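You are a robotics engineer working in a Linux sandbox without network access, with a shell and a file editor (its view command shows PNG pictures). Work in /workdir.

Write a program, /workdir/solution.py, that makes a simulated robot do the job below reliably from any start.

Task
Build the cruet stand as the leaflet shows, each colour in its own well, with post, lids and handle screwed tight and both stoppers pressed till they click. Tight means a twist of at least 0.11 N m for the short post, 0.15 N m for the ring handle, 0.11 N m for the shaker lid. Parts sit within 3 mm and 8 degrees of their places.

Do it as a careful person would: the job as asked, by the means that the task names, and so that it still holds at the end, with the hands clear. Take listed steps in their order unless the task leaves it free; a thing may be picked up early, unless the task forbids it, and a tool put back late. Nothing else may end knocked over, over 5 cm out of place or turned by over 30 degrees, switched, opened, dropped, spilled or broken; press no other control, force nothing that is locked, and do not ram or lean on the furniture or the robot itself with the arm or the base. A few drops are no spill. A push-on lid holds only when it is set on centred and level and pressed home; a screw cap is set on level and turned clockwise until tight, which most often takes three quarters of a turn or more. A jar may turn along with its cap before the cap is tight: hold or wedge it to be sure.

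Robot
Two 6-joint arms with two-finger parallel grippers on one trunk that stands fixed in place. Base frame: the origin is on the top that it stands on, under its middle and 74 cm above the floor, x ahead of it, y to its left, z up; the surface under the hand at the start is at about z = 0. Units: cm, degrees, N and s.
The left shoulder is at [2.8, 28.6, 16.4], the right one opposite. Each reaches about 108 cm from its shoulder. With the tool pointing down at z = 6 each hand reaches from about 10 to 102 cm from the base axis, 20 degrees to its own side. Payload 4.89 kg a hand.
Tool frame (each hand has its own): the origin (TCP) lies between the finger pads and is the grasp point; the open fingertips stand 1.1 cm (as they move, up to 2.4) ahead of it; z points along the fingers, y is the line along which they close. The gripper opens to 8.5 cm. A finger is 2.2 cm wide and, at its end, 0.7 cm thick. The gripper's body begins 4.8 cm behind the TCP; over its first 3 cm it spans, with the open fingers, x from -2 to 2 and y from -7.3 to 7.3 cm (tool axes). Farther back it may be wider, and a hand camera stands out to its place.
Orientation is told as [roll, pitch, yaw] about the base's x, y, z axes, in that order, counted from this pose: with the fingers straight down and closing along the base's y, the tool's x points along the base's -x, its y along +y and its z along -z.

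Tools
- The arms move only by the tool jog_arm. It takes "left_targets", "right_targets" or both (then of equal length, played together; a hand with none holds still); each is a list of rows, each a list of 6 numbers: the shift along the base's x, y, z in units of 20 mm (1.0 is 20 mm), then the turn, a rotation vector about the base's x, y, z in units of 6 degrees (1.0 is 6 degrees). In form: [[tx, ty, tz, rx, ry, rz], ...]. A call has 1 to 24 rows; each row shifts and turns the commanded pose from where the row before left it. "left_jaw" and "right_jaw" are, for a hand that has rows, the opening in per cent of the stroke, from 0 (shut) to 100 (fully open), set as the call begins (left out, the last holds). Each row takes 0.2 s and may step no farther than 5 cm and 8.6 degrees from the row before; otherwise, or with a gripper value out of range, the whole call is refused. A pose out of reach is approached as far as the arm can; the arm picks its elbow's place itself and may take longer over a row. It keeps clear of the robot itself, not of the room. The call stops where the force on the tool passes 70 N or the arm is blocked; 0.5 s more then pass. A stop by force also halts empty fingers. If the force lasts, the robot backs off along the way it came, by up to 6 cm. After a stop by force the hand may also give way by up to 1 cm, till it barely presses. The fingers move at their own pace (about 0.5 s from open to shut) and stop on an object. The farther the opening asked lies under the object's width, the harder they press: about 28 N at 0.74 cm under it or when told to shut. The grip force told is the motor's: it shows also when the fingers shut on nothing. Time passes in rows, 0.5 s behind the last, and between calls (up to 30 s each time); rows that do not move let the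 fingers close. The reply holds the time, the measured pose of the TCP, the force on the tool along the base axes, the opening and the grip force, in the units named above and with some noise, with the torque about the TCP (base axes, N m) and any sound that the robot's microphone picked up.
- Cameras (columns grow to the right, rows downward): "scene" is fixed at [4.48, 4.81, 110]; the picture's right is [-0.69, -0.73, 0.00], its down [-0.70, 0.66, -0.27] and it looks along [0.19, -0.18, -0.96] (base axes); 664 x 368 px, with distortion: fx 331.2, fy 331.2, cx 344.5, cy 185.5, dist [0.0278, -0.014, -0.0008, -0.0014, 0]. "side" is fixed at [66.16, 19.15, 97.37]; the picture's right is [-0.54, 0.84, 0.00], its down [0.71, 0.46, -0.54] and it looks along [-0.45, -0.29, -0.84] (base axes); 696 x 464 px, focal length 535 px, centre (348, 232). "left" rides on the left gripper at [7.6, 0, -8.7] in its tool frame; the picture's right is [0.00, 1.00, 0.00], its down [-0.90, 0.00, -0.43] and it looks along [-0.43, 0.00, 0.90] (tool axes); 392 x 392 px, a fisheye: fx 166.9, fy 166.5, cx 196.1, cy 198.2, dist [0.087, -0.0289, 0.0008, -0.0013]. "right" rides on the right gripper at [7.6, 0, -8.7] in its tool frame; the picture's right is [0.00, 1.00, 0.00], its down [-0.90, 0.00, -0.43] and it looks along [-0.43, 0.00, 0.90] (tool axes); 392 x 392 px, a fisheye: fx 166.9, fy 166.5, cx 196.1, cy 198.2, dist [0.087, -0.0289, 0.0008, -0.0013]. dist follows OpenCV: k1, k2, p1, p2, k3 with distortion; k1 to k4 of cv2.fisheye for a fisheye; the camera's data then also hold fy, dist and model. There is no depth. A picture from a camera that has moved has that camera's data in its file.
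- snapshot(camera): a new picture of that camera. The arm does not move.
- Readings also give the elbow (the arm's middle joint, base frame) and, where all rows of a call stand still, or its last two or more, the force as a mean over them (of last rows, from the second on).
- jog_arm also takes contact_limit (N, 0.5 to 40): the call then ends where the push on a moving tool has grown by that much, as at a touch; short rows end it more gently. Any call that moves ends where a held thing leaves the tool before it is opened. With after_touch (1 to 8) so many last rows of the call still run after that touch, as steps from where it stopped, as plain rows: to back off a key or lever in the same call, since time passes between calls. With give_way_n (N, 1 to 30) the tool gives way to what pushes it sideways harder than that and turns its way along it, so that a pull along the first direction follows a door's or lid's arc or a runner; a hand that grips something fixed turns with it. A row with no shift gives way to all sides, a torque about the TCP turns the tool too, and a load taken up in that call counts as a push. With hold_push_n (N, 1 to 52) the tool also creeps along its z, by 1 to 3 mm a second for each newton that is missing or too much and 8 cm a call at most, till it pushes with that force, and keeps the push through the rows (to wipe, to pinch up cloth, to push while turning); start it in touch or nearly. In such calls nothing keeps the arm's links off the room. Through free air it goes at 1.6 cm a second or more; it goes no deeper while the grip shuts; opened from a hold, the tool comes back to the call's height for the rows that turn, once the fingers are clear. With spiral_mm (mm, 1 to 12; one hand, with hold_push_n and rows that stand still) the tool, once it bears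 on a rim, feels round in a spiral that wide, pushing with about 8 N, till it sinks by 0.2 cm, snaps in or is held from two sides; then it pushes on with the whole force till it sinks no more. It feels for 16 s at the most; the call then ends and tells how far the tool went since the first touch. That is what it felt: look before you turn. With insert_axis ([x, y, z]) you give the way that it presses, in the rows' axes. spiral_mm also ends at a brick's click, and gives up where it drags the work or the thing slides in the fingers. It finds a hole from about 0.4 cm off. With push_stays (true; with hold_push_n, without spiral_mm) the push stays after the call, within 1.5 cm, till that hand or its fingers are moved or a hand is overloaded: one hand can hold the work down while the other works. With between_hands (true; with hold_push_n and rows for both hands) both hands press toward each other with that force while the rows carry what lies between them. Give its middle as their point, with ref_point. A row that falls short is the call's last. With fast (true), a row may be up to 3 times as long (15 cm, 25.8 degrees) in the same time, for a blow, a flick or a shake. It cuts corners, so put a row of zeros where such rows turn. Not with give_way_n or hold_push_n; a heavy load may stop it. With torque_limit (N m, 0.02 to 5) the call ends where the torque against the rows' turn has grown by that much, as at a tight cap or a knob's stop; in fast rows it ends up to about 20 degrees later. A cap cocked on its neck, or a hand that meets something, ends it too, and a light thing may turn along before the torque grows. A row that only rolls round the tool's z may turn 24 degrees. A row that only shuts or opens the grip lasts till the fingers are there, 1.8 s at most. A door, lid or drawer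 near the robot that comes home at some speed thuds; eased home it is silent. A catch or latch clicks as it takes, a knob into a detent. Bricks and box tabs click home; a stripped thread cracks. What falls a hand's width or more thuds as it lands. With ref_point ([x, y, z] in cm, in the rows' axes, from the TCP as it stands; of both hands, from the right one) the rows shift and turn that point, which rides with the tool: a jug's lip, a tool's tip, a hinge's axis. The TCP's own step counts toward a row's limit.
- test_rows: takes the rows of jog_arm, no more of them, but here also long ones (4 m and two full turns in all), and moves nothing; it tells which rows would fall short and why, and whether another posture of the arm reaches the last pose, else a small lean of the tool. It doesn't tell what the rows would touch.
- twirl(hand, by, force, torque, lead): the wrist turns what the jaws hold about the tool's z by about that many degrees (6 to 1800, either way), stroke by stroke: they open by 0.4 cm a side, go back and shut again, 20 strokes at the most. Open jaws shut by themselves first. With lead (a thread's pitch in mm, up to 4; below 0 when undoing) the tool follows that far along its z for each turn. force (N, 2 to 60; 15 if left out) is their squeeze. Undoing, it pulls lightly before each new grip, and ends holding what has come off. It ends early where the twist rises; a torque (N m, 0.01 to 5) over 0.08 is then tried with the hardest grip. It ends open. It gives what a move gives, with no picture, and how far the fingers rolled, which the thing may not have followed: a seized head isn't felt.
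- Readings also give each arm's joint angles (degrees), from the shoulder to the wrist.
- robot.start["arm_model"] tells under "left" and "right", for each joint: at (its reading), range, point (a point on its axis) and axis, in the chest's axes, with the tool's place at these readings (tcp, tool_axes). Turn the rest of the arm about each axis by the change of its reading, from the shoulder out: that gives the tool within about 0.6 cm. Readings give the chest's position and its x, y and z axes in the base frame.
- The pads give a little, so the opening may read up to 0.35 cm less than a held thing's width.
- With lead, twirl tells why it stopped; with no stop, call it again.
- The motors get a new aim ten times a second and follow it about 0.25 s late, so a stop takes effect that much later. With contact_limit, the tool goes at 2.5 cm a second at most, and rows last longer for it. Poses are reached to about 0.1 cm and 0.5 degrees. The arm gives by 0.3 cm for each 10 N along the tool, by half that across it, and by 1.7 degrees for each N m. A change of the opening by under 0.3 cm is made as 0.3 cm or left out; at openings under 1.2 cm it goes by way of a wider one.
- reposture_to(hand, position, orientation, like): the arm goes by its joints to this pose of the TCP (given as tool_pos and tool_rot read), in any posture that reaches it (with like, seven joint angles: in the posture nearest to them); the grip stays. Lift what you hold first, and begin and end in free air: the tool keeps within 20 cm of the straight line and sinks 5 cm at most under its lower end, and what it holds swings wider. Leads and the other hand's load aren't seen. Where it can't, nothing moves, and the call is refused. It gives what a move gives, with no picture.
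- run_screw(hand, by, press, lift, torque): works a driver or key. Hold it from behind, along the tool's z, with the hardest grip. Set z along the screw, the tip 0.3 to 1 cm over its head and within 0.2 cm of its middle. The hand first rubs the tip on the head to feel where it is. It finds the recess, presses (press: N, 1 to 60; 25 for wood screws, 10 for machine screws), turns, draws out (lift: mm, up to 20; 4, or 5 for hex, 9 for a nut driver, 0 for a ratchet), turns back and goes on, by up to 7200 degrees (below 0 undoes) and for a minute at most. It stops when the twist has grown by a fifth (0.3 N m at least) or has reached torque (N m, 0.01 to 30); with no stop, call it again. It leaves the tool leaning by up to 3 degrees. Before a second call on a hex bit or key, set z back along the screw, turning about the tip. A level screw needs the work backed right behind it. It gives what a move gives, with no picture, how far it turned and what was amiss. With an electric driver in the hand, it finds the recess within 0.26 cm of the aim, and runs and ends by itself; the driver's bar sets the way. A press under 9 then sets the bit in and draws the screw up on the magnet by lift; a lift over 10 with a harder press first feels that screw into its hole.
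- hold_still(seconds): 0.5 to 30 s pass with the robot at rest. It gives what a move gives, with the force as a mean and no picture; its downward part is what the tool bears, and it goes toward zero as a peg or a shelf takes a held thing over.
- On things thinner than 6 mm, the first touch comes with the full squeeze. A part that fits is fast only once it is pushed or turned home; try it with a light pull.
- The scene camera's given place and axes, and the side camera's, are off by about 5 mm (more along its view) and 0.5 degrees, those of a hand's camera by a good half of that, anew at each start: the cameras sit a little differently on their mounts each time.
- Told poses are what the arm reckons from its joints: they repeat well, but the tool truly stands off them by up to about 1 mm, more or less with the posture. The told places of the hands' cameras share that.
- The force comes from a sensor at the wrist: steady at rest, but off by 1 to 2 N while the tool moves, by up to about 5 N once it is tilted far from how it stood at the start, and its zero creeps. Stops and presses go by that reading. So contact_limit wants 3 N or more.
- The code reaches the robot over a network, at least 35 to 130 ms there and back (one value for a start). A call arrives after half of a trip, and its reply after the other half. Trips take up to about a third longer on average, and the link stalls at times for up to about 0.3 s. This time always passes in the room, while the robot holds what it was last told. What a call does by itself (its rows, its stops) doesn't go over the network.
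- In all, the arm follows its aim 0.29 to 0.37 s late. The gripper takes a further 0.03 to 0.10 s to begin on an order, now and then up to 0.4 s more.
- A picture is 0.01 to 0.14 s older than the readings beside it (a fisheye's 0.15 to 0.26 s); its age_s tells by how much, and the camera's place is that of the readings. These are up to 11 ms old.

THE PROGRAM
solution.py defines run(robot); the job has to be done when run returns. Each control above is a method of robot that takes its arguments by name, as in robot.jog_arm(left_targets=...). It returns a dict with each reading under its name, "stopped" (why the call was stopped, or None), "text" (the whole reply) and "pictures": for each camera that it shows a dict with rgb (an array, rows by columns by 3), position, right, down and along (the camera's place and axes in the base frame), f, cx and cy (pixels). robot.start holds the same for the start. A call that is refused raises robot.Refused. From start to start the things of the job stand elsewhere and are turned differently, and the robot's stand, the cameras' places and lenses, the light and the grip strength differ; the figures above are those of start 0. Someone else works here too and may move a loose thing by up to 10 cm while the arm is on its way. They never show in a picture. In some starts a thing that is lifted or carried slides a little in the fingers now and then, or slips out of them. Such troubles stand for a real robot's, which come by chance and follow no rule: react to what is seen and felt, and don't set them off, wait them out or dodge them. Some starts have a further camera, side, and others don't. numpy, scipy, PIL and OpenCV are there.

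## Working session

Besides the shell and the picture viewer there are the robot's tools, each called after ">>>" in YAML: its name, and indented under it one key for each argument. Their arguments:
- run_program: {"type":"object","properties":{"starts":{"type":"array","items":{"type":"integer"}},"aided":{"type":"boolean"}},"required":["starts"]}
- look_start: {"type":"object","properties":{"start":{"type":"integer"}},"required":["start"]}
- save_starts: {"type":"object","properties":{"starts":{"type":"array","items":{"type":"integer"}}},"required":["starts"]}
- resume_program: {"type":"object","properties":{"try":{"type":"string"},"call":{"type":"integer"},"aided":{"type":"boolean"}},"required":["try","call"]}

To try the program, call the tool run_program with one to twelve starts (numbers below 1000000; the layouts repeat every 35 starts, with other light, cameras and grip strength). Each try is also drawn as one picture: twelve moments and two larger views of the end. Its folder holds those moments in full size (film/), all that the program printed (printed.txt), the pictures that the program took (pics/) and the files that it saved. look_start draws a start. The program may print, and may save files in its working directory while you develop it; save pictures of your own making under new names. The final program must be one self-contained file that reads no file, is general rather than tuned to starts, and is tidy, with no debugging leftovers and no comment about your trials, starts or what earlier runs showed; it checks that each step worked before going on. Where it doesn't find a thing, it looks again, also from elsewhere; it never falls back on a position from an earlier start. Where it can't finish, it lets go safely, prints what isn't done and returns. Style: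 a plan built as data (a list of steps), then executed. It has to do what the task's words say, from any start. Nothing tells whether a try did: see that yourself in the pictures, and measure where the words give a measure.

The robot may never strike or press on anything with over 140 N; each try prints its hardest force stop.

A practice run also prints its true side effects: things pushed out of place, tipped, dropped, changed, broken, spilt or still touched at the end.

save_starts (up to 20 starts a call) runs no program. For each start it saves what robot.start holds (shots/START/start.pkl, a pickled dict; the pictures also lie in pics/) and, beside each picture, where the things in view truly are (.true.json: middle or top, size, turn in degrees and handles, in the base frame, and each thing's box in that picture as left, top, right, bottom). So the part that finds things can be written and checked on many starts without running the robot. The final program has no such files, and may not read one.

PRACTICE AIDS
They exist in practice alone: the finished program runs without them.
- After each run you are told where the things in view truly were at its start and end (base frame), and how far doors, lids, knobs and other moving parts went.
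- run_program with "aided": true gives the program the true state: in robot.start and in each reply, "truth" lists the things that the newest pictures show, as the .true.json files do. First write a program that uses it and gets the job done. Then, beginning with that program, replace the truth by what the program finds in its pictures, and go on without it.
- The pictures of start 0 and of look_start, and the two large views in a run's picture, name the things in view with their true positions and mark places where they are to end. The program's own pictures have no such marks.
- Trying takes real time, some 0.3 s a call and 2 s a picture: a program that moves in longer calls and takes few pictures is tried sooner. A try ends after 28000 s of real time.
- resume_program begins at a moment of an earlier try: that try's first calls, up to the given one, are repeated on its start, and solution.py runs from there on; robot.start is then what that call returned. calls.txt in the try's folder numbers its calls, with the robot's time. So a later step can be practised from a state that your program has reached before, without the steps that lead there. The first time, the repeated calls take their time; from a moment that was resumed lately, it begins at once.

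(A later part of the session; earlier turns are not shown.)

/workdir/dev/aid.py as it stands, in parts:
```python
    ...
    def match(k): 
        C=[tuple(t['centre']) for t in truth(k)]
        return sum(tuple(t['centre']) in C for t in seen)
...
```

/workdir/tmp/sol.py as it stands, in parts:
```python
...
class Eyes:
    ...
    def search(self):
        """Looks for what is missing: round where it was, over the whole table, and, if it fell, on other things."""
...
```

>>> run_program:
  starts: [104,114,129,137]

```text
start 104: the program ran to its end; ended at 2799 s after 2052 calls; force stops 0; side effects: none; picture: runs/059_start104/film.png
truly, at the start (base frame, cm): cruet stand foot middle [33.3, 2.9, 1.6], turned -175.0 degrees; guard plate middle [44.9, -47.2, 0.9], turned 37.0 degrees; oil cruet middle [52.9, -12.9, 5.9], turned 83.0 degrees; vinegar cruet middle [28.7, 19.7, 5.9], turned -105.0 degrees; salt shaker middle [20.9, -12.3, 3.5], turned 97.0 degrees; pepper shaker middle [52.0, 1.5, 3.5], turned -167.0 degrees; toothpick cup middle [43.1, -25.5, 3.1], turned -165.0 degrees; short post middle [33.4, -8.4, 0.9], turned -172.0 degrees; ring handle middle [43.0, 20.8, 0.6], turned 141.0 degrees; shaker lid middle [10.8, -22.2, 0.9], turned 62.0 degrees; shaker lid middle [9.5, -7.9, 0.9], turned -62.0 degrees; cruet stopper middle [34.4, -15.4, 1.3], turned 71.0 degrees; cruet stopper middle [41.2, 14.1, 1.3], turned -120.0 degrees; leaflet middle [71.2, -17.0, 13.3], turned -88.0 degrees; parts block middle [48.0, 13.5, 1.2], turned -90.0 degrees
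truly, at the end (base frame, cm): cruet stand foot middle [33.4, 2.9, 1.6], turned -176.0 degrees; guard plate middle [33.4, 3.0, 5.5], turned -175.0 degrees; oil cruet middle [38.9, 1.2, 7.1], turned 89.0 degrees; vinegar cruet middle [28.3, 0.4, 7.1], turned -85.0 degrees; salt shaker middle [36.2, 6.8, 4.7], turned 30.0 degrees; pepper shaker middle [29.8, 6.3, 4.7], turned 74.0 degrees; toothpick cup middle [33.7, -1.2, 4.3], turned -161.0 degrees; short post middle [33.4, 2.9, 4.7], turned -22.0 degrees; ring handle middle [27.2, -12.0, 7.3], turned -1.0 degrees; shaker lid middle [36.2, 6.8, 8.1], turned -131.0 degrees; shaker lid middle [29.8, 6.3, 8.1], turned 39.0 degrees; cruet stopper middle [28.3, 0.4, 13.4], turned 38.0 degrees; cruet stopper middle [38.9, 1.2, 13.4], turned 60.0 degrees
screw the post onto the foot: no longer in its place: salt
   LEFT 268 follow follow travel [[44.94, -35.89, 17.6]]
    268 heard: thud
lay the guard plate on the post: the plate has slipped out of the fingers
    slid 737 stopper 1 0.57
   LEFT 864 follow follow travel [[28.0, -10.05, 30.31]]
    864 heard: thud
screw the ring handle onto the post: the handle has slipped out of the fingers
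screw the ring handle onto the post: a part is nowhere in sight
screw the ring handle onto the post: a part is nowhere in sight
screw the ring handle onto the post: a part is nowhere in sight
screw the ring handle onto the post: a part is nowhere in sight
screw the ring handle onto the post: a part is nowhere in sight
screw the ring handle onto the post: a part is nowhere in sight
screw the ring handle onto the post: a part is nowhere in sight
Not done: screw the ring handle onto the post; take the hands away
calls 0:0 1:100 2:100 3:248 4:318 5:364 6:400 7:431 8:510 9:616 10:656 11:689 12:748 13:836 end 2052 robot 2799 s real 1557 s

start 114: the program ran to its end; ended at 1625 s after 987 calls; force stops 0; side effects: none; picture: runs/059_start114/film.png
truly, at the start (base frame, cm): cruet stand foot middle [28.5, 11.0, 1.6], turned -96.0 degrees; guard plate middle [40.3, -25.2, 0.9], turned -79.0 degrees; oil cruet middle [44.7, 9.7, 5.9], turned -121.0 degrees; vinegar cruet middle [27.4, 30.7, 5.9], turned 77.0 degrees; salt shaker middle [27.9, -7.1, 3.5], turned 138.0 degrees; pepper shaker middle [52.6, 32.6, 3.5], turned 89.0 degrees; toothpick cup middle [16.5, -10.5, 3.1], turned 150.0 degrees; short post middle [41.1, 20.0, 0.9], turned 63.0 degrees; ring handle middle [31.2, 52.1, 0.6], turned 98.0 degrees; shaker lid middle [10.8, -28.2, 0.9], turned 100.0 degrees; shaker lid middle [24.3, 41.3, 0.9], turned 19.0 degrees; cruet stopper middle [37.3, 31.0, 1.3], turned 35.0 degrees; cruet stopper middle [35.5, 48.4, 1.3], turned -159.0 degrees; leaflet middle [66.1, 2.2, 13.3], turned -92.0 degrees; parts block middle [43.0, 38.5, 1.2], turned -90.0 degrees
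truly, at the end (base frame, cm): cruet stand foot middle [28.4, 11.2, 1.6], turned -97.0 degrees; guard plate middle [28.3, 11.2, 5.5], turned -97.0 degrees; oil cruet middle [31.1, 16.2, 7.1], turned -173.0 degrees; vinegar cruet middle [29.8, 5.7, 7.1], turned 129.0 degrees; salt shaker middle [25.1, 14.9, 4.7], turned 70.0 degrees; pepper shaker middle [24.3, 8.4, 4.7], turned -88.0 degrees; toothpick cup middle [32.4, 10.7, 4.3], turned -142.0 degrees; short post middle [28.4, 11.2, 4.7], turned -111.0 degrees; ring handle middle [28.4, 11.2, 13.7], turned 120.0 degrees; shaker lid middle [24.3, 8.4, 8.1], turned 112.0 degrees; shaker lid middle [25.1, 14.9, 8.1], turned 72.0 degrees; cruet stopper middle [29.8, 5.7, 13.4], turned 36.0 degrees; cruet stopper middle [31.1, 16.2, 13.4], turned -11.0 degrees
screw a lid onto the pepper shaker: no longer in its place: lid 1
    slid 920 handle -0.21
The cruet stand is built.
calls 0:0 1:100 2:128 3:254 4:290 5:320 6:351 7:382 8:560 9:671 10:704 11:735 12:797 13:884 14:983 end 987 robot 1625 s real 1012 s

start 129: the program ran to its end; ended at 1444 s after 893 calls; force stops 0; side effects: none; picture: runs/059_start129/film.png
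truly, at the start (base frame, cm): cruet stand foot middle [40.0, 14.7, 1.6], turned 5.0 degrees; guard plate middle [42.1, -28.5, 0.9], turned 104.0 degrees; oil cruet middle [33.6, -13.9, 5.9], turned 17.0 degrees; vinegar cruet middle [36.0, 34.8, 5.9], turned -152.0 degrees; salt shaker middle [18.6, 1.5, 3.5], turned 142.0 degrees; pepper shaker middle [18.6, 15.8, 3.5], turned 139.0 degrees; toothpick cup middle [29.0, -27.7, 3.1], turned 30.0 degrees; short post middle [39.1, 1.9, 0.9], turned -157.0 degrees; ring handle middle [37.3, 48.0, 0.6], turned -118.0 degrees; shaker lid middle [40.0, -6.9, 0.9], turned -140.0 degrees; shaker lid middle [22.4, 22.1, 0.9], turned 158.0 degrees; cruet stopper middle [54.4, 25.2, 1.3], turned -141.0 degrees; cruet stopper middle [22.4, 33.5, 1.3], turned -134.0 degrees; parts block middle [50.9, 32.7, 1.2], turned -98.0 degrees; leaflet middle [69.6, 10.4, 13.3], turned -85.0 degrees
truly, at the end (base frame, cm): cruet stand foot middle [40.0, 15.0, 1.6], turned 4.0 degrees; guard plate middle [40.1, 15.0, 5.5], turned 4.0 degrees; oil cruet middle [34.6, 16.8, 7.1], turned 81.0 degrees; vinegar cruet middle [45.2, 17.7, 7.1], turned 92.0 degrees; salt shaker middle [37.1, 11.2, 4.7], turned 103.0 degrees; pepper shaker middle [43.5, 11.7, 4.7], turned 96.0 degrees; toothpick cup middle [39.7, 19.1, 4.3], turned 34.0 degrees; short post middle [40.0, 15.0, 4.7], turned 77.0 degrees; ring handle middle [40.0, 15.0, 13.7], turned 118.0 degrees; shaker lid middle [43.5, 11.7, 8.1], turned 169.0 degrees; shaker lid middle [37.1, 11.2, 8.1], turned -169.0 degrees; cruet stopper middle [34.6, 16.8, 13.4], turned -61.0 degrees; cruet stopper middle [45.2, 17.7, 13.4], turned 2.0 degrees
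    slid 464 lid 2 -0.26
    slid 829 handle -0.16
The cruet stand is built.
calls 0:0 1:100 2:100 3:221 4:258 5:291 6:323 7:354 8:442 9:583 10:613 11:644 12:710 13:795 14:889 end 893 robot 1444 s real 931 s

start 137: the program ran to its end; ended at 1623 s after 1017 calls; force stops 0; side effects: none; picture: runs/059_start137/film.png
truly, at the start (base frame, cm): cruet stand foot middle [35.8, -5.6, 1.6], turned 176.0 degrees; guard plate middle [49.0, -35.3, 0.9], turned -55.0 degrees; oil cruet middle [18.9, -40.5, 5.9], turned -98.0 degrees; vinegar cruet middle [22.2, 18.3, 5.9], turned 15.0 degrees; salt shaker middle [10.2, -15.9, 3.5], turned 118.0 degrees; pepper shaker middle [33.1, 5.9, 3.5], turned -64.0 degrees; toothpick cup middle [19.9, -28.7, 3.1], turned -84.0 degrees; short post middle [39.8, 7.8, 0.9], turned -62.0 degrees; ring handle middle [55.1, 15.3, 0.6], turned -20.0 degrees; shaker lid middle [18.5, -10.6, 0.9], turned -127.0 degrees; shaker lid middle [10.7, 22.5, 0.9], turned -66.0 degrees; cruet stopper middle [37.5, 34.8, 1.3], turned 109.0 degrees; cruet stopper middle [53.3, -9.4, 1.3], turned -16.0 degrees; leaflet middle [71.8, 2.1, 13.3], turned -90.0 degrees; parts block middle [48.0, 23.5, 1.2], turned -90.0 degrees
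truly, at the end (base frame, cm): cruet stand foot middle [36.0, -5.3, 1.6], turned 174.0 degrees; guard plate middle [36.1, -5.3, 5.5], turned 174.0 degrees; oil cruet middle [41.0, -8.0, 7.1], turned -110.0 degrees; vinegar cruet middle [30.6, -6.9, 7.1], turned -66.0 degrees; salt shaker middle [39.6, -2.0, 4.7], turned 70.0 degrees; pepper shaker middle [33.2, -1.4, 4.7], turned 120.0 degrees; toothpick cup middle [35.6, -9.4, 4.3], turned -13.0 degrees; short post middle [36.0, -5.3, 4.7], turned 26.0 degrees; ring handle middle [36.0, -5.3, 13.7], turned 17.0 degrees; shaker lid middle [33.2, -1.4, 8.1], turned 58.0 degrees; shaker lid middle [39.6, -2.0, 8.1], turned 51.0 degrees; cruet stopper middle [41.0, -8.0, 13.4], turned 42.0 degrees; cruet stopper middle [30.6, -6.9, 13.4], turned -108.0 degrees
   LEFT 275 go rise look_past_plate [[48.92, -35.11, 15.0]]
lay the guard plate on the post: the plate has slipped out of the fingers
    slid 325 plate 0.35
    slid 581 lid 2 -0.25
   LEFT 711 go rise carry [[27.79, -22.01, 16.77]]
stand the oil cruet in its well: the oil has slipped out of the fingers
The cruet stand is built.
calls 0:0 1:101 2:127 3:257 4:342 5:376 6:408 7:441 8:531 9:665 10:695 11:775 12:859 13:920 14:1013 end 1017 robot 1623 s real 1011 s
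```

View /workdir/runs/059_start104/film.png

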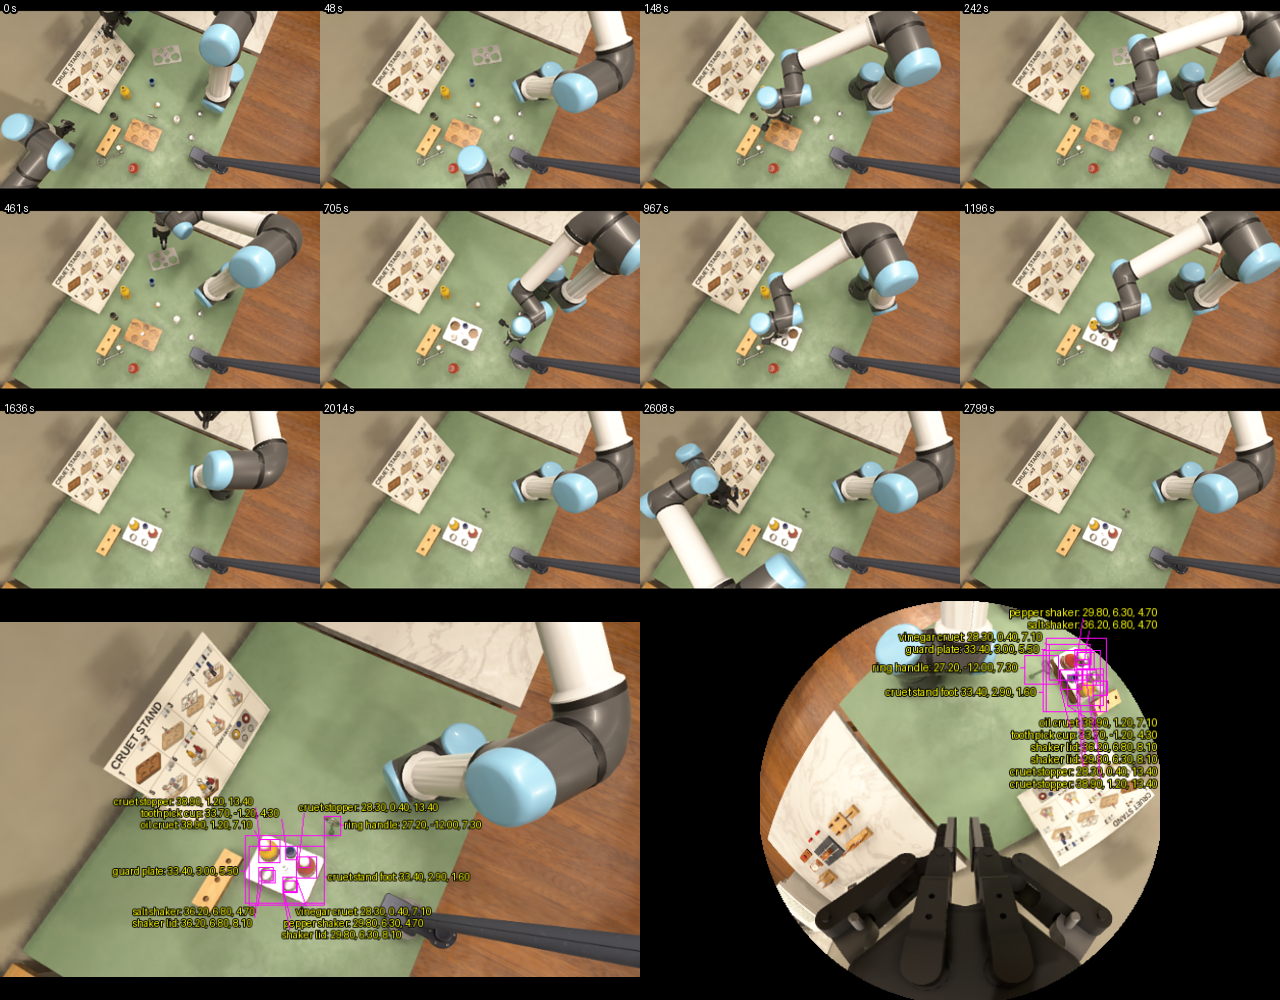

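```bash
cd /workdir && cat dev/tr.sh; dev/tr.sh 059_start104 850 885 200; cat src/40_vision.py
```

```text
#!/bin/bash
# tr.sh run first last [width]: compact trace
awk -v a=$2 -v b=$3 '{ if ($1+0>0) n=$1+0; if (n>=a && n<=b) print }' /workdir/runs/$1/trace.txt | grep -v 'look_from\|snap\|AIMOFF\|  match\|rest<shoot' | sed 's/approach<descend<come_down/down/; s/follow<follow<travel/travel/; s/, /,/g' | cut -c1-${4:-150}
850 1393 travel l [28.44,-17.96,24.11] [-73.7,79.8,-60.2] w0.79 F[-9.7,5.5,-1.6] T[-0.13,0.04,1.16] 
851 1395 travel l [26.16,-19.48,24.38] [-14.1,89.7,0.9] w0.79 F[-9.3,6.1,-0.7] T[-0.05,-0.05,1.23] 
852 1396 settle<hand_over<take_handle l [26.17,-19.48,24.38] [-17.1,89.6,-2.1] w0.79 F[-9.4,6.3,-1.3] T[-0.09,0.05,1.27] 
853 1397 settle<hand_over<take_handle l [26.1,-19.36,24.37] [-17.1,89.7,-2.1] w0.79 F[-9.3,5.9,-1.5] T[-0.08,0.07,1.22] 
855 1400 travel r [24.05,-20.03,38.0] [0.0,0.2,-75.2] w2.59 F[0.7,-0.5,-0.6] T[0.09,0.08,0.01] 
856 1404 approach<hand_over<take_handle r [24.08,-20.04,30.95] [0.0,0.2,-75.2] w2.59 F[0.8,-0.7,-0.5] T[0.09,0.09,0.01] 
857 1405 grip<hand_over<take_handle r [24.1,-20.03,30.95] [0.1,0.2,-75.2] w0.68 F[2.1,-0.4,0.1] T[0.11,0.05,0.0] 
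858 1407 grip<hand_over<take_handle l [26.07,-19.37,24.38] [-15.9,89.7,-1.0] w2.59 F[-9.9,5.6,-0.6] T[-0.09,0.09,1.21] 
859 1408 hand_over<take_handle<fetch l [32.89,-17.62,24.39] [-14.3,89.6,0.6] w2.59 F[-10.0,5.5,-0.3] T[-0.1,0.04,1.21] 
860 1409 rise<carry<bring r [24.09,-20.04,30.92] [0.0,0.2,-75.2] w0.68 F[0.4,-0.8,-0.3] T[0.1,0.04,-0.01] 
862 1414 travel l [35.03,45.93,50.34] [0.0,0.0,35.0] w2.59 F[0.7,-0.4,-0.6] T[0.07,0.1,-0.02] 
# PRINT    LEFT 864 follow follow travel [[28.0,-10.05,30.31]]
864 STOP stopped in row 14 (right hand): the held thing left the tool; the commanded pose is now the measured one [] q[-34.9,-24.9,0.0,84.9,60.0,90.0,0.1] [35.1,-17.4,0.0,111.0,93.5,89.8,17.3]
864 1418 travel r [28.0,-10.05,30.31] [0.2,0.1,17.8] w0.0 F[0.9,-0.1,-0.6] T[0.02,0.11,-0.01] ['heard: thud','stopped in row 14 (right hand): the held thing left the tool; the commanded pose is now th
# PRINT     864 heard: thud
# PRINT screw the ring handle onto the post: the handle has slipped out of the fingers
865 1419 rise<recover l [35.04,45.92,50.33] [0.0,0.0,35.0] w2.59 F[0.8,-0.2,-0.7] T[0.03,0.13,-0.02] 
866 1420 rise<recover r [28.01,-10.06,30.31] [0.2,0.0,17.7] w0.0 F[0.8,-0.7,-0.4] T[0.09,0.09,-0.02] 
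868 1422 travel r [35.56,-1.39,25.9] [0.0,25.0,14.8] w0.0 F[0.8,0.9,-0.1] T[-0.16,0.1,0.06] 
872 1426 travel r [21.96,-9.17,25.91] [0.0,25.0,14.8] w0.0 F[1.1,1.2,-0.6] T[-0.18,0.19,0.06] 
876 1430 travel r [35.48,-18.61,25.92] [-0.3,25.0,-15.2] w0.0 F[0.7,1.1,-1.7] T[-0.16,0.21,0.07] 
880 1435 travel r [34.95,-45.85,50.31] [-0.2,-0.1,-34.9] w0.0 F[1.1,-0.1,-0.6] T[0.02,0.13,-0.01] 
882 1438 travel l [27.69,54.76,29.89] [0.2,25.0,60.3] w2.59 F[-2.9,0.6,-0.1] T[-0.08,-0.36,0.17] 
# ----------------------------------------------------------------------------- reading the pictures

def blur(image, sigma):
    return cv2.GaussianBlur(image, (0, 0), sigma).reshape(image.shape)


def against_mat(rgb):
    """Log red/green, log blue/green and log brightness of each pixel, less those of the green mat round it."""
    light = np.log(rgb.astype(np.float32) + 10)
    tint = np.dstack([blur(light[..., c] - light[..., 1], 0.6) for c in (0, 2)] + [light[..., 1]])
    green = (tint[..., 0] < -0.03) & (tint[..., 0] + tint[..., 1] < -0.14) & (tint[..., 1] > -0.5) & (tint[..., 2] > 4)
    mat = whole = np.median(tint[green], 0) if green.sum() > 500 else np.float32([-0.13, -0.22, 5.1])
    for tolerance in (0.12, 0.07):
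        off = tint - mat
        bare = ((np.hypot(off[..., 0], off[..., 1]) < tolerance) & (np.abs(off[..., 2]) < 0.55)).astype(np.float32)[..., None]
        mat = (blur(tint * bare, 9) + 0.02 * whole) / (blur(bare, 9) + 0.02)
    return tint - mat


def colour_maps(tint):
    """For each colour of the parts: 1 where a pixel has it, 0 on the mat, about a half on anything else."""
    red, blue, light = np.moveaxis(tint, 2, 0)
    hue, strength = np.degrees(np.arctan2(blue, red)), np.hypot(red, blue)
    foreign = np.clip(ramp(strength, 0.02, 0.14) + ramp(light, 0.15, 0.5) + ramp(-light, 0.3, 0.8), 0, 1)
    coloured, dark = ramp(strength, 0.04, 0.08), ramp(-light, 0.15, 0.5)
    grey = np.maximum(ramp(hue, 0, 25) * ramp(-hue, -88, -70) * ramp(-strength, -0.45, -0.33), 1 - coloured)
    warm = ramp(-hue, -25, -5) * ramp(hue, -58, -45) * coloured
    deep = warm * ramp(red - 0.4 * light, 0.38, 0.55)
    shares = {'grey': grey, 'white': grey * (1 - dark), 'wood': warm * (1 - 0.5 * deep), 'red': deep,
              'yellow': ramp(-hue, 42, 55) * coloured, 'blue': ramp(hue, 62, 76) * coloured}
    maps = {name: foreign * (0.5 + 0.5 * share) for name, share in shares.items()}
    thin_and_dark = ramp(np.minimum(-light, blur(light, 2.0) - light), 0.08, 0.25)      # steel that mirrors the mat
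    maps['grey'] = np.maximum(maps['grey'], thin_and_dark * ramp(-strength, -0.3, -0.2))
    return {**maps, 'black': np.maximum(0.5 * foreign, dark * ramp(-strength, -0.35, -0.25)), 'mat': 1 - foreign}


class View:
    """One picture of a hand's fisheye camera."""

    def __init__(self, picture, mount, balls, solids):
        """`mount` corrects the camera's told place; the balls and solids (the robot) block the sight."""
        self.told = Pose(picture['position'], np.stack([picture[k] for k in ('right', 'down', 'along')], 1))
        self.camera = self.told @ mount
        self.focus, self.centre = np.array([picture['f'], picture['fy']]), np.array([picture['cx'], picture['cy']])
        self.lens = np.r_[picture['dist'][::-1], 1]
        self.tint = against_mat(picture['rgb'])
        self.maps = colour_maps(self.tint)
        self.shape = self.tint.shape[:2]
        self.shadows = {}

        offset = (np.indices(self.shape)[::-1].transpose(1, 2, 0) - self.centre) / self.focus
        radius, angles = np.linalg.norm(offset, axis=2) + 1e-9, np.linspace(0, 1.3, 200)
        angle = np.interp(radius, angles * np.polyval(self.lens, angles ** 2), angles)
        self.rays = np.dstack([offset * (np.sin(angle) / radius)[..., None], np.cos(angle)]) @ self.camera.R.T
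        robot = self.behind_balls(balls) | self.behind(solids, 0.8)
        robot |= ndimage.binary_dilation(ndimage.binary_dilation(robot, iterations=6, mask=self.tint[..., 2] < -0.6))
        self.free = ndimage.binary_opening((radius * self.focus[0] < self.shape[0] / 2 - 8) & ~robot, iterations=3)

    def pixels(self, points, camera=None):
        camera = camera or self.camera
        local = (points - camera.p) @ camera.R
        across = np.hypot(local[..., 0], local[..., 1]) + 1e-9
        angle = np.minimum(np.arctan2(across, local[..., 2]), 1.5)
        return local[..., :2] * (angle * np.polyval(self.lens, angle ** 2) / across)[..., None] * self.focus + self.centre

    def sample(self, image, points):
        """The image at a two-dimensional array of points in the room."""
        return cv2.remap(image.astype(np.float32), self.pixels(points).astype(np.float32), None, cv2.INTER_LINEAR)

    def worth(self, points):
        """The weight of this view at these points: high from near by and from straight above."""
        offset = self.camera.p - points
        return (40 * offset[..., 2] / (offset ** 2).sum(-1)) ** 2

    def behind_balls(self, balls):
        offset = balls[:, :3] - self.camera.p
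        reach = (offset ** 2).sum(1) - balls[:, 3] ** 2
        offset = offset[reach > 0] / np.sqrt(reach[reach > 0])[:, None]
        hit = (self.rays[::2, ::2].astype(np.float32) @ offset.T.astype(np.float32)).max(2) > 1
        return cv2.dilate(cv2.resize(hit.astype(np.uint8), self.shape[::-1], interpolation=cv2.INTER_NEAREST), np.ones((5, 5))) > 0

    def behind(self, solids, margin):
        mask = np.zeros(self.shape, np.uint8)
        for solid in solids:
            points = solid.skin(margin)
            points = points[unit(points - self.camera.p) @ self.camera.R[:, 2] > 0.1]
            if len(points) > 2:
                cv2.fillConvexPoly(mask, cv2.convexHull(np.round(self.pixels(points) * 8).astype(np.int32)), 1, shift=3)
        return mask > 0

    def clear_of(self, things):
        """The pixels that show neither the robot nor any of these things."""
        clear = self.free.copy()
        for thing in things:
            if thing.pose is not None:
                if thing.pose not in self.shadows:
                    self.shadows[thing.pose] = self.behind(thing.solids(), 0.01 * np.linalg.norm(thing.pose.p - self.camera.p))
                clear &= ~self.shadows[thing.pose]
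        return clear

    def over(self, deck):
        """This view with the bare top of a thing taken for mat. Only strong colours count in its holes."""
        board, *studs = deck.solids()
        top, view = self.behind([board], 0), copy(self)
        holes = self.behind([Solid(board.pose @ Pose([x, y, 0]), [r, board.half[2]]) for x, y, r in deck.kind.holes], 0.2)
        border = self.behind([board], 0.2) & ~ndimage.binary_erosion(top, iterations=2)
        view.free = self.free & ~self.behind(studs, 0.3) & ~border
        bare = top & view.free & ~holes
        if bare.any():
            off = (self.tint - np.median(self.tint[bare], 0)) * [1, 1, 0.3]
            foreign = np.where(top, ramp(np.linalg.norm(off, axis=2), 0.04, 0.14), 1) * view.free
            view.maps = {colour: share * foreign for colour, share in self.maps.items()}
            for colour in ('grey', 'white'):    # polished steel mirrors the plate, but for its outline
                view.maps[colour] = cv2.morphologyEx(view.maps[colour] * ~holes, cv2.MORPH_CLOSE, np.ones((11, 11)))
        return view

    def keep_to(self, outline):
        """Gives up the pixels that look past the table's convex outline."""
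        ground = self.camera.p[:2] + self.rays[..., :2] * (self.camera.p[2] / np.maximum(-self.rays[..., 2:], 0.01))
        self.free &= inside(outline, ground) > 0.7


def inside(outline, points):
    """How deep the points lie within a convex outline that runs counter-clockwise."""
    sides = unit(np.roll(outline, -1, 0) - outline)
    normals = np.stack([-sides[:, 1], sides[:, 0]], 1)
    return (points[..., :2] @ normals.T - (outline * normals).sum(1)).min(-1)


def circle(x, y, radius, z, step=15.0):
    return heading(np.arange(0.0, 360, step)) * radius + [x, y, z]


def plane(centre, radius, step, z):
    """A square of points, with x along the columns and y along the rows."""
    ticks = np.arange(-int(radius / step), int(radius / step) + 1) * step
    x, y = np.meshgrid(centre[0] + ticks, centre[1] + ticks)
    return np.dstack([x, y, np.full_like(x, z)])


def fuse(views, masks, colour, points):
    """How well each point is seen at all (0 to 1), and that times the mean of a colour's map over the views."""
    total = np.zeros(points.shape[:2] + (2,), np.float32)
    for view, mask in zip(views, masks):
        total += view.sample(np.dstack([mask, view.maps[colour] * mask]), points) * view.worth(points)[..., None]
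    return np.moveaxis(total / (total[..., :1] + 0.08), 2, 0)


def table_outline(views):
    points = plane([35, 0], 90, 1.0, 0)
    seen, mat = fuse(views, [v.free for v in views], 'mat', points)
    bare = ndimage.binary_opening((mat > 0.7 * seen) & (seen > 0.25), iterations=2)
    labels, _ = ndimage.label(ndimage.binary_dilation(bare, iterations=2))
    sizes = np.bincount(labels[bare], minlength=1)
    hull = cv2.convexHull(points[bare & (sizes[labels] > 0.1 * sizes.max())][:, :2].astype(np.float32), clockwise=False)
    return cv2.approxPolyDP(hull, 0.5, True)[:, 0].astype(float)


class Figure:
    """A part resting in one way, to be matched against views by its silhouette."""

    def __init__(self, kind, rest):
        solids = sorted((s.moved(rest) for s in kind.look or kind.solids), key=lambda s: round(s.pose.p[2], 1))
        skin = np.concatenate([s.skin(0) for s in solids])
        lying = abs(rest.R[2, 2]) < 0.7
        self.middle = (skin.min(0) + skin.max(0)) / 2 if lying else at_height(rest.p, solids[0].pose.p[2])
        self.rest = rest.shifted(-self.middle)
        self.patches = [(s.colour, s.skin(0) - self.middle) for s in solids]
        self.patches += [('mat', self.rest(circle(x, y, r, 0.2))) for x, y, r in kind.holes]
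        self.colours = sorted({s.colour for s in solids})
        self.radius = np.linalg.norm((skin - self.middle)[:, :2], axis=1).max()
        self.round = kind.width > 0 and not (lying or kind.holes)

    def silhouettes(self, eye, yaws, step):
        """Yaws x rows x columns x colours: the part as an eye sees it on the level of its middle."""
        turns, outlines = Rotation.from_euler('z', np.c_[yaws], degrees=True).as_matrix(), []
        for _, points in self.patches:
            points = points @ turns.transpose(0, 2, 1)
            outlines.append((eye + (points - eye) * eye[2] / np.maximum(eye[2] - points[..., 2:], eye[2] / 3))[..., :2] / step)
        softness = 0.003 * np.linalg.norm(eye) / step + 0.4
        pad = int(max(np.abs(o).max() for o in outlines) + 2 * softness + 1)
        side = 2 * pad + 1
        drawn, labels = np.zeros((len(yaws), 4 * side, 4 * side), np.uint8), {c: k + 1 for k, c in enumerate(self.colours)}
        for (colour, _), outline in zip(self.patches, outlines):
            for image, corners in zip(drawn, np.round(((outline + pad) * 4 + 1.5) * 16).astype(np.int32)):
                cv2.fillConvexPoly(image, cv2.convexHull(corners), labels.get(colour, 0), shift=4)
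        strips = [cv2.resize(np.float32(np.concatenate(drawn) == k), None, fx=0.25, fy=0.25, interpolation=cv2.INTER_AREA)
                  for k in labels.values()]
        return blur(np.dstack(strips), softness).reshape(len(yaws), side, side, -1)

    def gains(self, view, mask, centre, reach, step, yaws):
        """Over rows, columns and yaws: the gain in this view, the most it could be, and that if nothing were hidden."""
        drawn = self.silhouettes(view.camera.p - centre, yaws, step)
        side, square = drawn.shape[1], drawn.sum(3) ** 2
        layers = np.dstack([mask] + [view.maps[colour] * mask for colour in self.colours])
        layers = view.sample(layers, plane(centre, (int(reach / step) + side / 2) * step, step, centre[2]))
        windows = np.lib.stride_tricks.sliding_window_view(layers, (side, side), (0, 1))
        most = np.tensordot(windows[:, :, 0], square, ((2, 3), (1, 2)))
        found = np.tensordot(windows[:, :, 1:], drawn, ((2, 3, 4), (3, 1, 2)))
        return np.array([2 * found - most, most, 0 * most + square.sum((1, 2))]) * step ** 2


class Match:
    """A guess at a part's pose that is narrowed down, level by level.

    gain: the area of the right colour that the part explains, less the mat that it would cover;
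    quality: the gain as a share of the most it could be; seen: the share of the part that was in sight.
    """

    def __init__(self, figure, centre, reach, yaw=0.0, swing=180.0):
        self.figure, self.centre, self.reach, self.yaw, self.swing = figure, at_height(centre, figure.middle[2]), reach, yaw, swing
        self.step = max(figure.radius / 16, 0.3)
        self.gain = self.quality = self.seen = 0.0

    @property
    def pose(self):
        return Pose(self.centre, turn(UP, self.yaw)) @ self.figure.rest

    def narrow(self, views, masks):
        figure, step = self.figure, self.step
        near = plane(self.centre, figure.radius, figure.radius / 3, self.centre[2])
        worth = np.array([v.worth(self.centre) * v.sample(v.free, near).mean() for v in views]) + 1e-6
        best = np.argsort(-worth)[:6]
        pitch = min(np.degrees(1.5 * step / figure.radius), 15)
        yaws = [0.0] if figure.round else self.yaw + np.arange(-int(self.swing / pitch), int(self.swing / pitch) + 1) * pitch
        gain, most, whole = sum(figure.gains(views[i], masks[i], self.centre, self.reach, step, yaws) * worth[i] for i in best)
        row, column, k = top = np.unravel_index(gain.argmax(), gain.shape)
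        self.centre = self.centre + np.array([column - len(gain) // 2, row - len(gain) // 2, 0]) * step
        self.yaw, self.reach, self.swing, self.step = yaws[k], 2.1 * step, 1.6 * pitch, step / 2
        self.gain = gain[top] / (worth[best].sum() + 0.05)
        self.quality, self.seen = gain[top] / max(most[top], 1e-3), most[top] / whole[top]


def best_match(views, masks, matches):
    for _ in range(3):
        for match in matches:
            match.narrow(views, masks)
        matches.sort(key=lambda m: -m.gain)
        matches = [m for m in matches if m.gain >= matches[0].gain - 0.3 * abs(matches[0].gain)]
    return matches[0] if matches else None


def guesses(views, masks, kind, ways, centre, reach):
    """Matches that start from the strongest blobs of the part's colour."""
    main = max(kind.look or kind.solids, key=lambda s: s.area)
    size = min(np.sqrt(main.area) / 2, 5.0)
    points = plane(centre, reach, 0.5, ways[0].p[2] + min(main.pose.p[2], 2.0) * kind.stands)
    colour = blur(fuse(views, masks, main.colour, points)[1], 1.4 * size)
    peaks = (colour == ndimage.maximum_filter(colour, int(4 * size) + 3)) & (colour > max(0.1, 0.25 * colour.max()))
    places = points[peaks][np.argsort(-colour[peaks])][:3 if size > 2 else 8]
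    figures = [Figure(kind, rest) for rest in ways]
    swing, share = (35, 1.0) if kind is LEAFLET else (180, 1.0 if kind is HANDLE else 0.4)
    return [Match(figure, place, share * figure.radius + 1, 0, swing) for place in places for figure in figures]
```

```bash
cd /workdir && cat > tmp/tw.py <<'E'
import glob,re,sys,numpy as np
for f in sorted(sum([glob.glob(f'runs/{p}*/trace.txt') for p in sys.argv[1:]],[])):
    out=[];cur=None;step=None
    for l in open(f):
        if l.startswith('# STEP'): step=l.split()[2]; out.append('|' ) if step in('7','8') else 0
        if l.startswith('# twist'): out.append('T%.2f'%float(l.split()[2]))
        if l.startswith('# press height') and step in('7','8'): cur=[]; fs=[]; out.append('h'+l.split()[3])
        elif cur is not None and re.match(r'\d+ \d+ screw_lid',l) and ' w0.0' in l:
            cur.append(float(re.search(r'T\[([^\]]*)\]',l).group(1).split(',')[2])); fs.append(float(re.search(r'F\[([^\]]*)\]',l).group(1).split(',')[2]))
            if len(cur)==8: out.append('%.2f/%.2f(%.0f)'%(np.median(cur),np.mean(sorted(cur)[-3:]),max(fs))); cur=None
    print(f.split('/')[1],*out)
E
python3 tmp/tw.py 059; dev/tr.sh 059_start129 520 583 170
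```

```text
059_start104 T0.21 | h7.24 0.18/0.23(48) | h7.23 0.14/0.17(56)
059_start114 T0.20 | h7.22 0.19/0.28(50) | h7.24 0.16/0.20(51) T0.26
059_start129 T0.19 | h7.17 0.11/0.15(50) | h7.17 0.11/0.13(49) h7.16 0.13/0.13(59) h7.14 0.13/0.15(62) h7.15 0.11/0.13(61) T0.27
059_start137 T0.20 | h7.23 0.21/0.25(48) | h7.37 0.11/0.16(48) h7.30 0.25/0.29(59) T0.27
520 818 screw_lid l [37.26,11.05,12.6] [0.2,0.1,35.5] w0.0 F[-0.1,-0.1,0.2] T[0.0,0.0,0.0] 
521 819 feel_top<press_on<screw_lid l [37.23,11.02,12.5] [0.3,0.1,35.4] w0.0 F[-0.8,-0.1,0.1] T[0.0,-0.11,0.01] 
522 820 grip<feel_top<press_on l [37.23,11.02,12.5] [0.2,0.1,35.4] w0.0 F[-0.7,0.4,0.1] T[-0.06,-0.1,0.01] 
523 822 touch<feel_top<press_on l [37.24,11.03,11.25] [0.2,0.1,35.4] w0.0 F[-0.4,0.2,1.0] T[-0.04,-0.08,0.01] ['TOUCH']
524 824 press_on<screw_lid l [37.27,11.0,11.24] [0.2,0.1,35.4] w0.0 F[-1.5,0.5,8.3] T[0.0,0.01,0.0] 
525 825 press_on<screw_lid l [37.33,10.99,11.24] [0.1,0.2,35.4] w0.0 F[-2.3,-0.4,15.4] T[0.09,0.04,0.01] 
526 826 press_on<screw_lid l [37.31,10.92,11.22] [0.0,-0.1,35.4] w0.0 F[-2.6,1.1,23.1] T[0.05,0.06,0.01] 
527 828 press_on<screw_lid l [37.36,10.94,11.21] [-0.1,0.1,35.4] w0.0 F[-4.2,0.3,27.7] T[0.01,0.1,0.01] 
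528 829 press_on<screw_lid l [37.39,10.91,11.2] [-0.2,0.0,35.4] w0.0 F[-4.4,1.0,37.9] T[0.05,0.19,0.01] 
529 830 press_on<screw_lid l [37.43,10.89,11.2] [-0.2,-0.1,35.4] w0.0 F[-4.5,1.5,42.9] T[0.03,0.23,0.01] 
530 831 press_on<screw_lid l [37.46,10.84,11.19] [-0.3,-0.2,35.4] w0.0 F[-4.5,2.3,50.1] T[0.06,0.18,0.0] 
531 832 press_on<screw_lid l [37.5,10.85,11.18] [-0.5,-0.1,35.4] w0.0 F[-6.1,1.7,57.6] T[0.14,0.24,0.0] 
# press height 7.16
532 834 screw_lid l [37.49,10.83,11.18] [-0.8,-0.1,21.0] w0.0 F[-4.3,-1.6,58.7] T[0.02,0.19,0.13] 
533 835 screw_lid l [37.37,10.89,11.19] [-1.1,-0.8,6.0] w0.0 F[0.1,-4.9,58.1] T[-0.13,0.24,0.11] 
534 836 screw_lid l [37.32,10.96,11.18] [-0.6,-0.8,-9.2] w0.0 F[0.7,-7.4,57.3] T[-0.1,0.19,0.11] 
535 838 screw_lid l [37.25,11.02,11.18] [-0.2,-0.8,-24.1] w0.0 F[-1.1,-6.4,58.5] T[-0.09,0.13,0.13] 
536 839 screw_lid l [37.22,11.05,11.19] [0.0,-0.8,-39.0] w0.0 F[-2.0,-6.8,58.5] T[-0.16,0.11,0.14] 
537 840 screw_lid l [37.17,11.08,11.2] [0.3,-1.0,-54.1] w0.0 F[-1.8,-7.1,58.7] T[0.04,0.15,0.13] 
538 841 screw_lid l [37.17,11.12,11.19] [0.5,-0.9,-69.0] w0.0 F[-1.8,-6.5,58.7] T[-0.07,0.09,0.12] 
539 843 screw_lid l [37.16,11.12,11.19] [1.1,-0.8,-83.9] w0.0 F[-3.0,-4.6,59.1] T[0.07,0.03,0.13] 
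540 844 screw_lid l [36.83,11.46,11.79] [0.3,-0.1,-84.2] w0.0 F[-0.6,-0.1,-0.5] T[-0.01,-0.08,-0.02] 
541 849 screw_lid l [37.16,11.09,12.68] [0.2,0.1,35.8] w0.0 F[-0.2,-0.1,-0.3] T[-0.01,-0.02,-0.01] 
542 850 feel_top<press_on<screw_lid l [37.15,11.08,12.55] [0.2,0.1,35.7] w0.0 F[-0.6,-0.5,0.3] T[0.06,-0.07,-0.01] 
543 851 grip<feel_top<press_on l [37.15,11.08,12.56] [0.2,0.1,35.7] w0.0 F[-0.4,-0.2,0.4] T[0.01,-0.05,-0.01] 
544 853 touch<feel_top<press_on l [37.16,11.09,11.23] [0.2,0.1,35.7] w0.0 F[-0.5,-0.6,1.0] T[0.08,-0.05,-0.01] ['TOUCH']
545 854 press_on<screw_lid l [37.19,11.07,11.22] [0.1,0.1,35.7] w0.0 F[-2.0,0.4,8.0] T[0.03,-0.05,-0.01] 
546 856 press_on<screw_lid l [37.2,11.03,11.23] [0.1,-0.1,35.7] w0.0 F[-1.9,1.1,15.2] T[0.08,0.02,0.0] 
547 857 press_on<screw_lid l [37.24,11.01,11.22] [0.0,0.0,35.7] w0.0 F[-3.7,1.3,22.7] T[0.09,0.03,-0.01] 
548 858 press_on<screw_lid l [37.31,11.03,11.22] [-0.1,0.1,35.7] w0.0 F[-5.4,0.7,30.3] T[0.02,0.09,0.0] 
549 860 press_on<screw_lid l [37.36,10.98,11.21] [-0.2,0.0,35.7] w0.0 F[-6.0,2.0,37.9] T[0.06,0.16,0.0] 
550 861 press_on<screw_lid l [37.35,10.97,11.19] [-0.3,-0.1,35.7] w0.0 F[-5.5,1.4,42.5] T[0.09,0.11,0.01] 
551 862 press_on<screw_lid l [37.39,10.94,11.18] [-0.3,-0.1,35.7] w0.0 F[-7.1,2.4,50.3] T[0.1,0.2,0.01] 
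552 863 press_on<screw_lid l [37.42,10.93,11.17] [-0.3,-0.1,35.7] w0.0 F[-8.7,3.5,58.3] T[0.11,0.19,0.01] 
# press height 7.14
553 865 screw_lid l [37.47,10.94,11.17] [-0.9,-0.1,21.0] w0.0 F[-3.3,-3.2,56.6] T[-0.09,0.23,0.16] 
554 866 screw_lid l [37.44,10.9,11.17] [-0.7,-0.5,6.0] w0.0 F[-1.9,-4.8,58.2] T[-0.07,0.1,0.14] 
555 867 screw_lid l [37.29,10.93,11.19] [-0.7,-1.0,-9.0] w0.0 F[-0.2,-7.3,57.9] T[-0.06,0.1,0.1] 
556 868 screw_lid l [37.27,11.02,11.18] [-0.5,-0.8,-23.7] w0.0 F[-1.7,-7.5,57.8] T[-0.09,0.15,0.09] 
557 870 screw_lid l [37.22,11.02,11.16] [-0.1,-1.0,-39.1] w0.0 F[-2.0,-7.8,61.6] T[-0.02,0.18,0.13] 
558 871 screw_lid l [37.17,11.12,11.2] [0.1,-1.1,-54.0] w0.0 F[-2.2,-8.0,58.2] T[0.02,0.09,0.11] 
559 872 screw_lid l [37.18,11.08,11.19] [0.5,-0.7,-69.0] w0.0 F[-3.6,-5.2,58.9] T[0.17,0.15,0.15] 
560 874 screw_lid l [37.23,11.09,11.18] [0.8,-0.5,-83.8] w0.0 F[-4.3,-4.3,59.2] T[0.06,0.05,0.13] 
561 875 screw_lid l [36.88,11.48,11.77] [0.0,0.1,-84.1] w0.0 F[-0.8,-0.2,-0.5] T[0.02,-0.11,-0.01] 
562 880 screw_lid l [37.22,11.12,12.71] [0.2,0.1,35.7] w0.0 F[-0.8,-0.3,0.0] T[0.03,-0.1,-0.02] 
563 880 feel_top<press_on<screw_lid l [37.19,11.11,12.51] [0.3,0.1,35.6] w0.0 F[-0.7,-0.2,0.1] T[0.0,-0.1,0.0] 
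564 882 grip<feel_top<press_on l [37.2,11.11,12.52] [0.2,0.1,35.6] w0.0 F[-0.8,-0.4,0.0] T[0.04,-0.11,-0.01] 
565 884 touch<feel_top<press_on l [37.21,11.11,11.24] [0.2,0.1,35.6] w0.0 F[-0.1,-0.4,0.8] T[0.06,-0.02,0.0] ['TOUCH']
566 885 press_on<screw_lid l [37.25,11.09,11.23] [0.2,0.1,35.6] w0.0 F[-1.6,0.2,8.3] T[0.08,0.02,0.01] 
567 887 press_on<screw_lid l [37.27,11.05,11.21] [0.2,0.1,35.6] w0.0 F[-2.4,0.8,15.7] T[0.13,0.05,0.0] 
568 888 press_on<screw_lid l [37.28,11.01,11.2] [0.1,0.0,35.6] w0.0 F[-2.6,1.8,23.1] T[0.13,0.08,0.0] 
569 889 press_on<screw_lid l [37.32,11.04,11.2] [0.0,0.1,35.6] w0.0 F[-4.2,0.7,28.0] T[0.06,0.06,0.0] 
570 890 press_on<screw_lid l [37.34,11.01,11.19] [-0.2,0.0,35.6] w0.0 F[-4.1,1.4,35.1] T[0.06,0.11,0.01] 
571 892 press_on<screw_lid l [37.4,11.0,11.19] [-0.2,0.0,35.6] w0.0 F[-4.8,1.6,42.6] T[0.07,0.2,0.01] 
572 893 press_on<screw_lid l [37.41,10.98,11.18] [-0.3,-0.2,35.6] w0.0 F[-5.5,2.2,50.1] T[0.09,0.12,0.01] 
573 894 press_on<screw_lid l [37.43,10.95,11.18] [-0.4,-0.2,35.6] w0.0 F[-7.0,3.3,57.6] T[0.11,0.15,0.01] 
# press height 7.15
574 895 screw_lid l [37.47,10.88,11.19] [-0.7,-0.3,21.0] w0.0 F[-3.2,-1.8,56.2] T[0.01,0.09,0.09] 
575 897 screw_lid l [37.42,10.87,11.19] [-0.8,-0.7,6.1] w0.0 F[0.3,-5.1,57.4] T[-0.08,0.11,0.11] 
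576 898 screw_lid l [37.35,10.97,11.18] [-0.6,-0.9,-8.9] w0.0 F[0.4,-7.3,57.2] T[-0.04,0.12,0.11] 
577 900 screw_lid l [37.3,11.04,11.19] [-0.4,-1.0,-24.0] w0.0 F[-2.4,-7.5,61.3] T[-0.03,0.12,0.1] 
578 901 screw_lid l [37.23,11.04,11.19] [0.0,-1.1,-38.9] w0.0 F[-2.1,-5.5,58.1] T[0.07,0.16,0.15] 
579 902 screw_lid l [37.18,11.09,11.19] [0.4,-1.1,-54.0] w0.0 F[-2.9,-7.1,58.7] T[0.06,0.09,0.13] 
580 903 screw_lid l [37.2,11.07,11.19] [0.8,-0.7,-69.0] w0.0 F[-4.0,-5.4,58.9] T[0.13,0.15,0.11] 
581 905 screw_lid l [37.15,11.11,11.18] [0.8,-0.6,-83.9] w0.0 F[-2.4,-4.4,58.9] T[0.03,0.02,0.12] 
582 906 screw_lid l [36.75,11.49,11.74] [0.0,0.1,-84.1] w0.0 F[-0.6,-0.5,-0.4] T[0.06,-0.04,-0.02] 
583 908 rise<screw_lid l [36.8,11.45,15.95] [0.0,0.1,-84.2] w0.0 F[-0.7,-0.2,-0.7] T[0.01,-0.09,-0.02] 
# STEP 9 stand the vinegar cruet in its well
```

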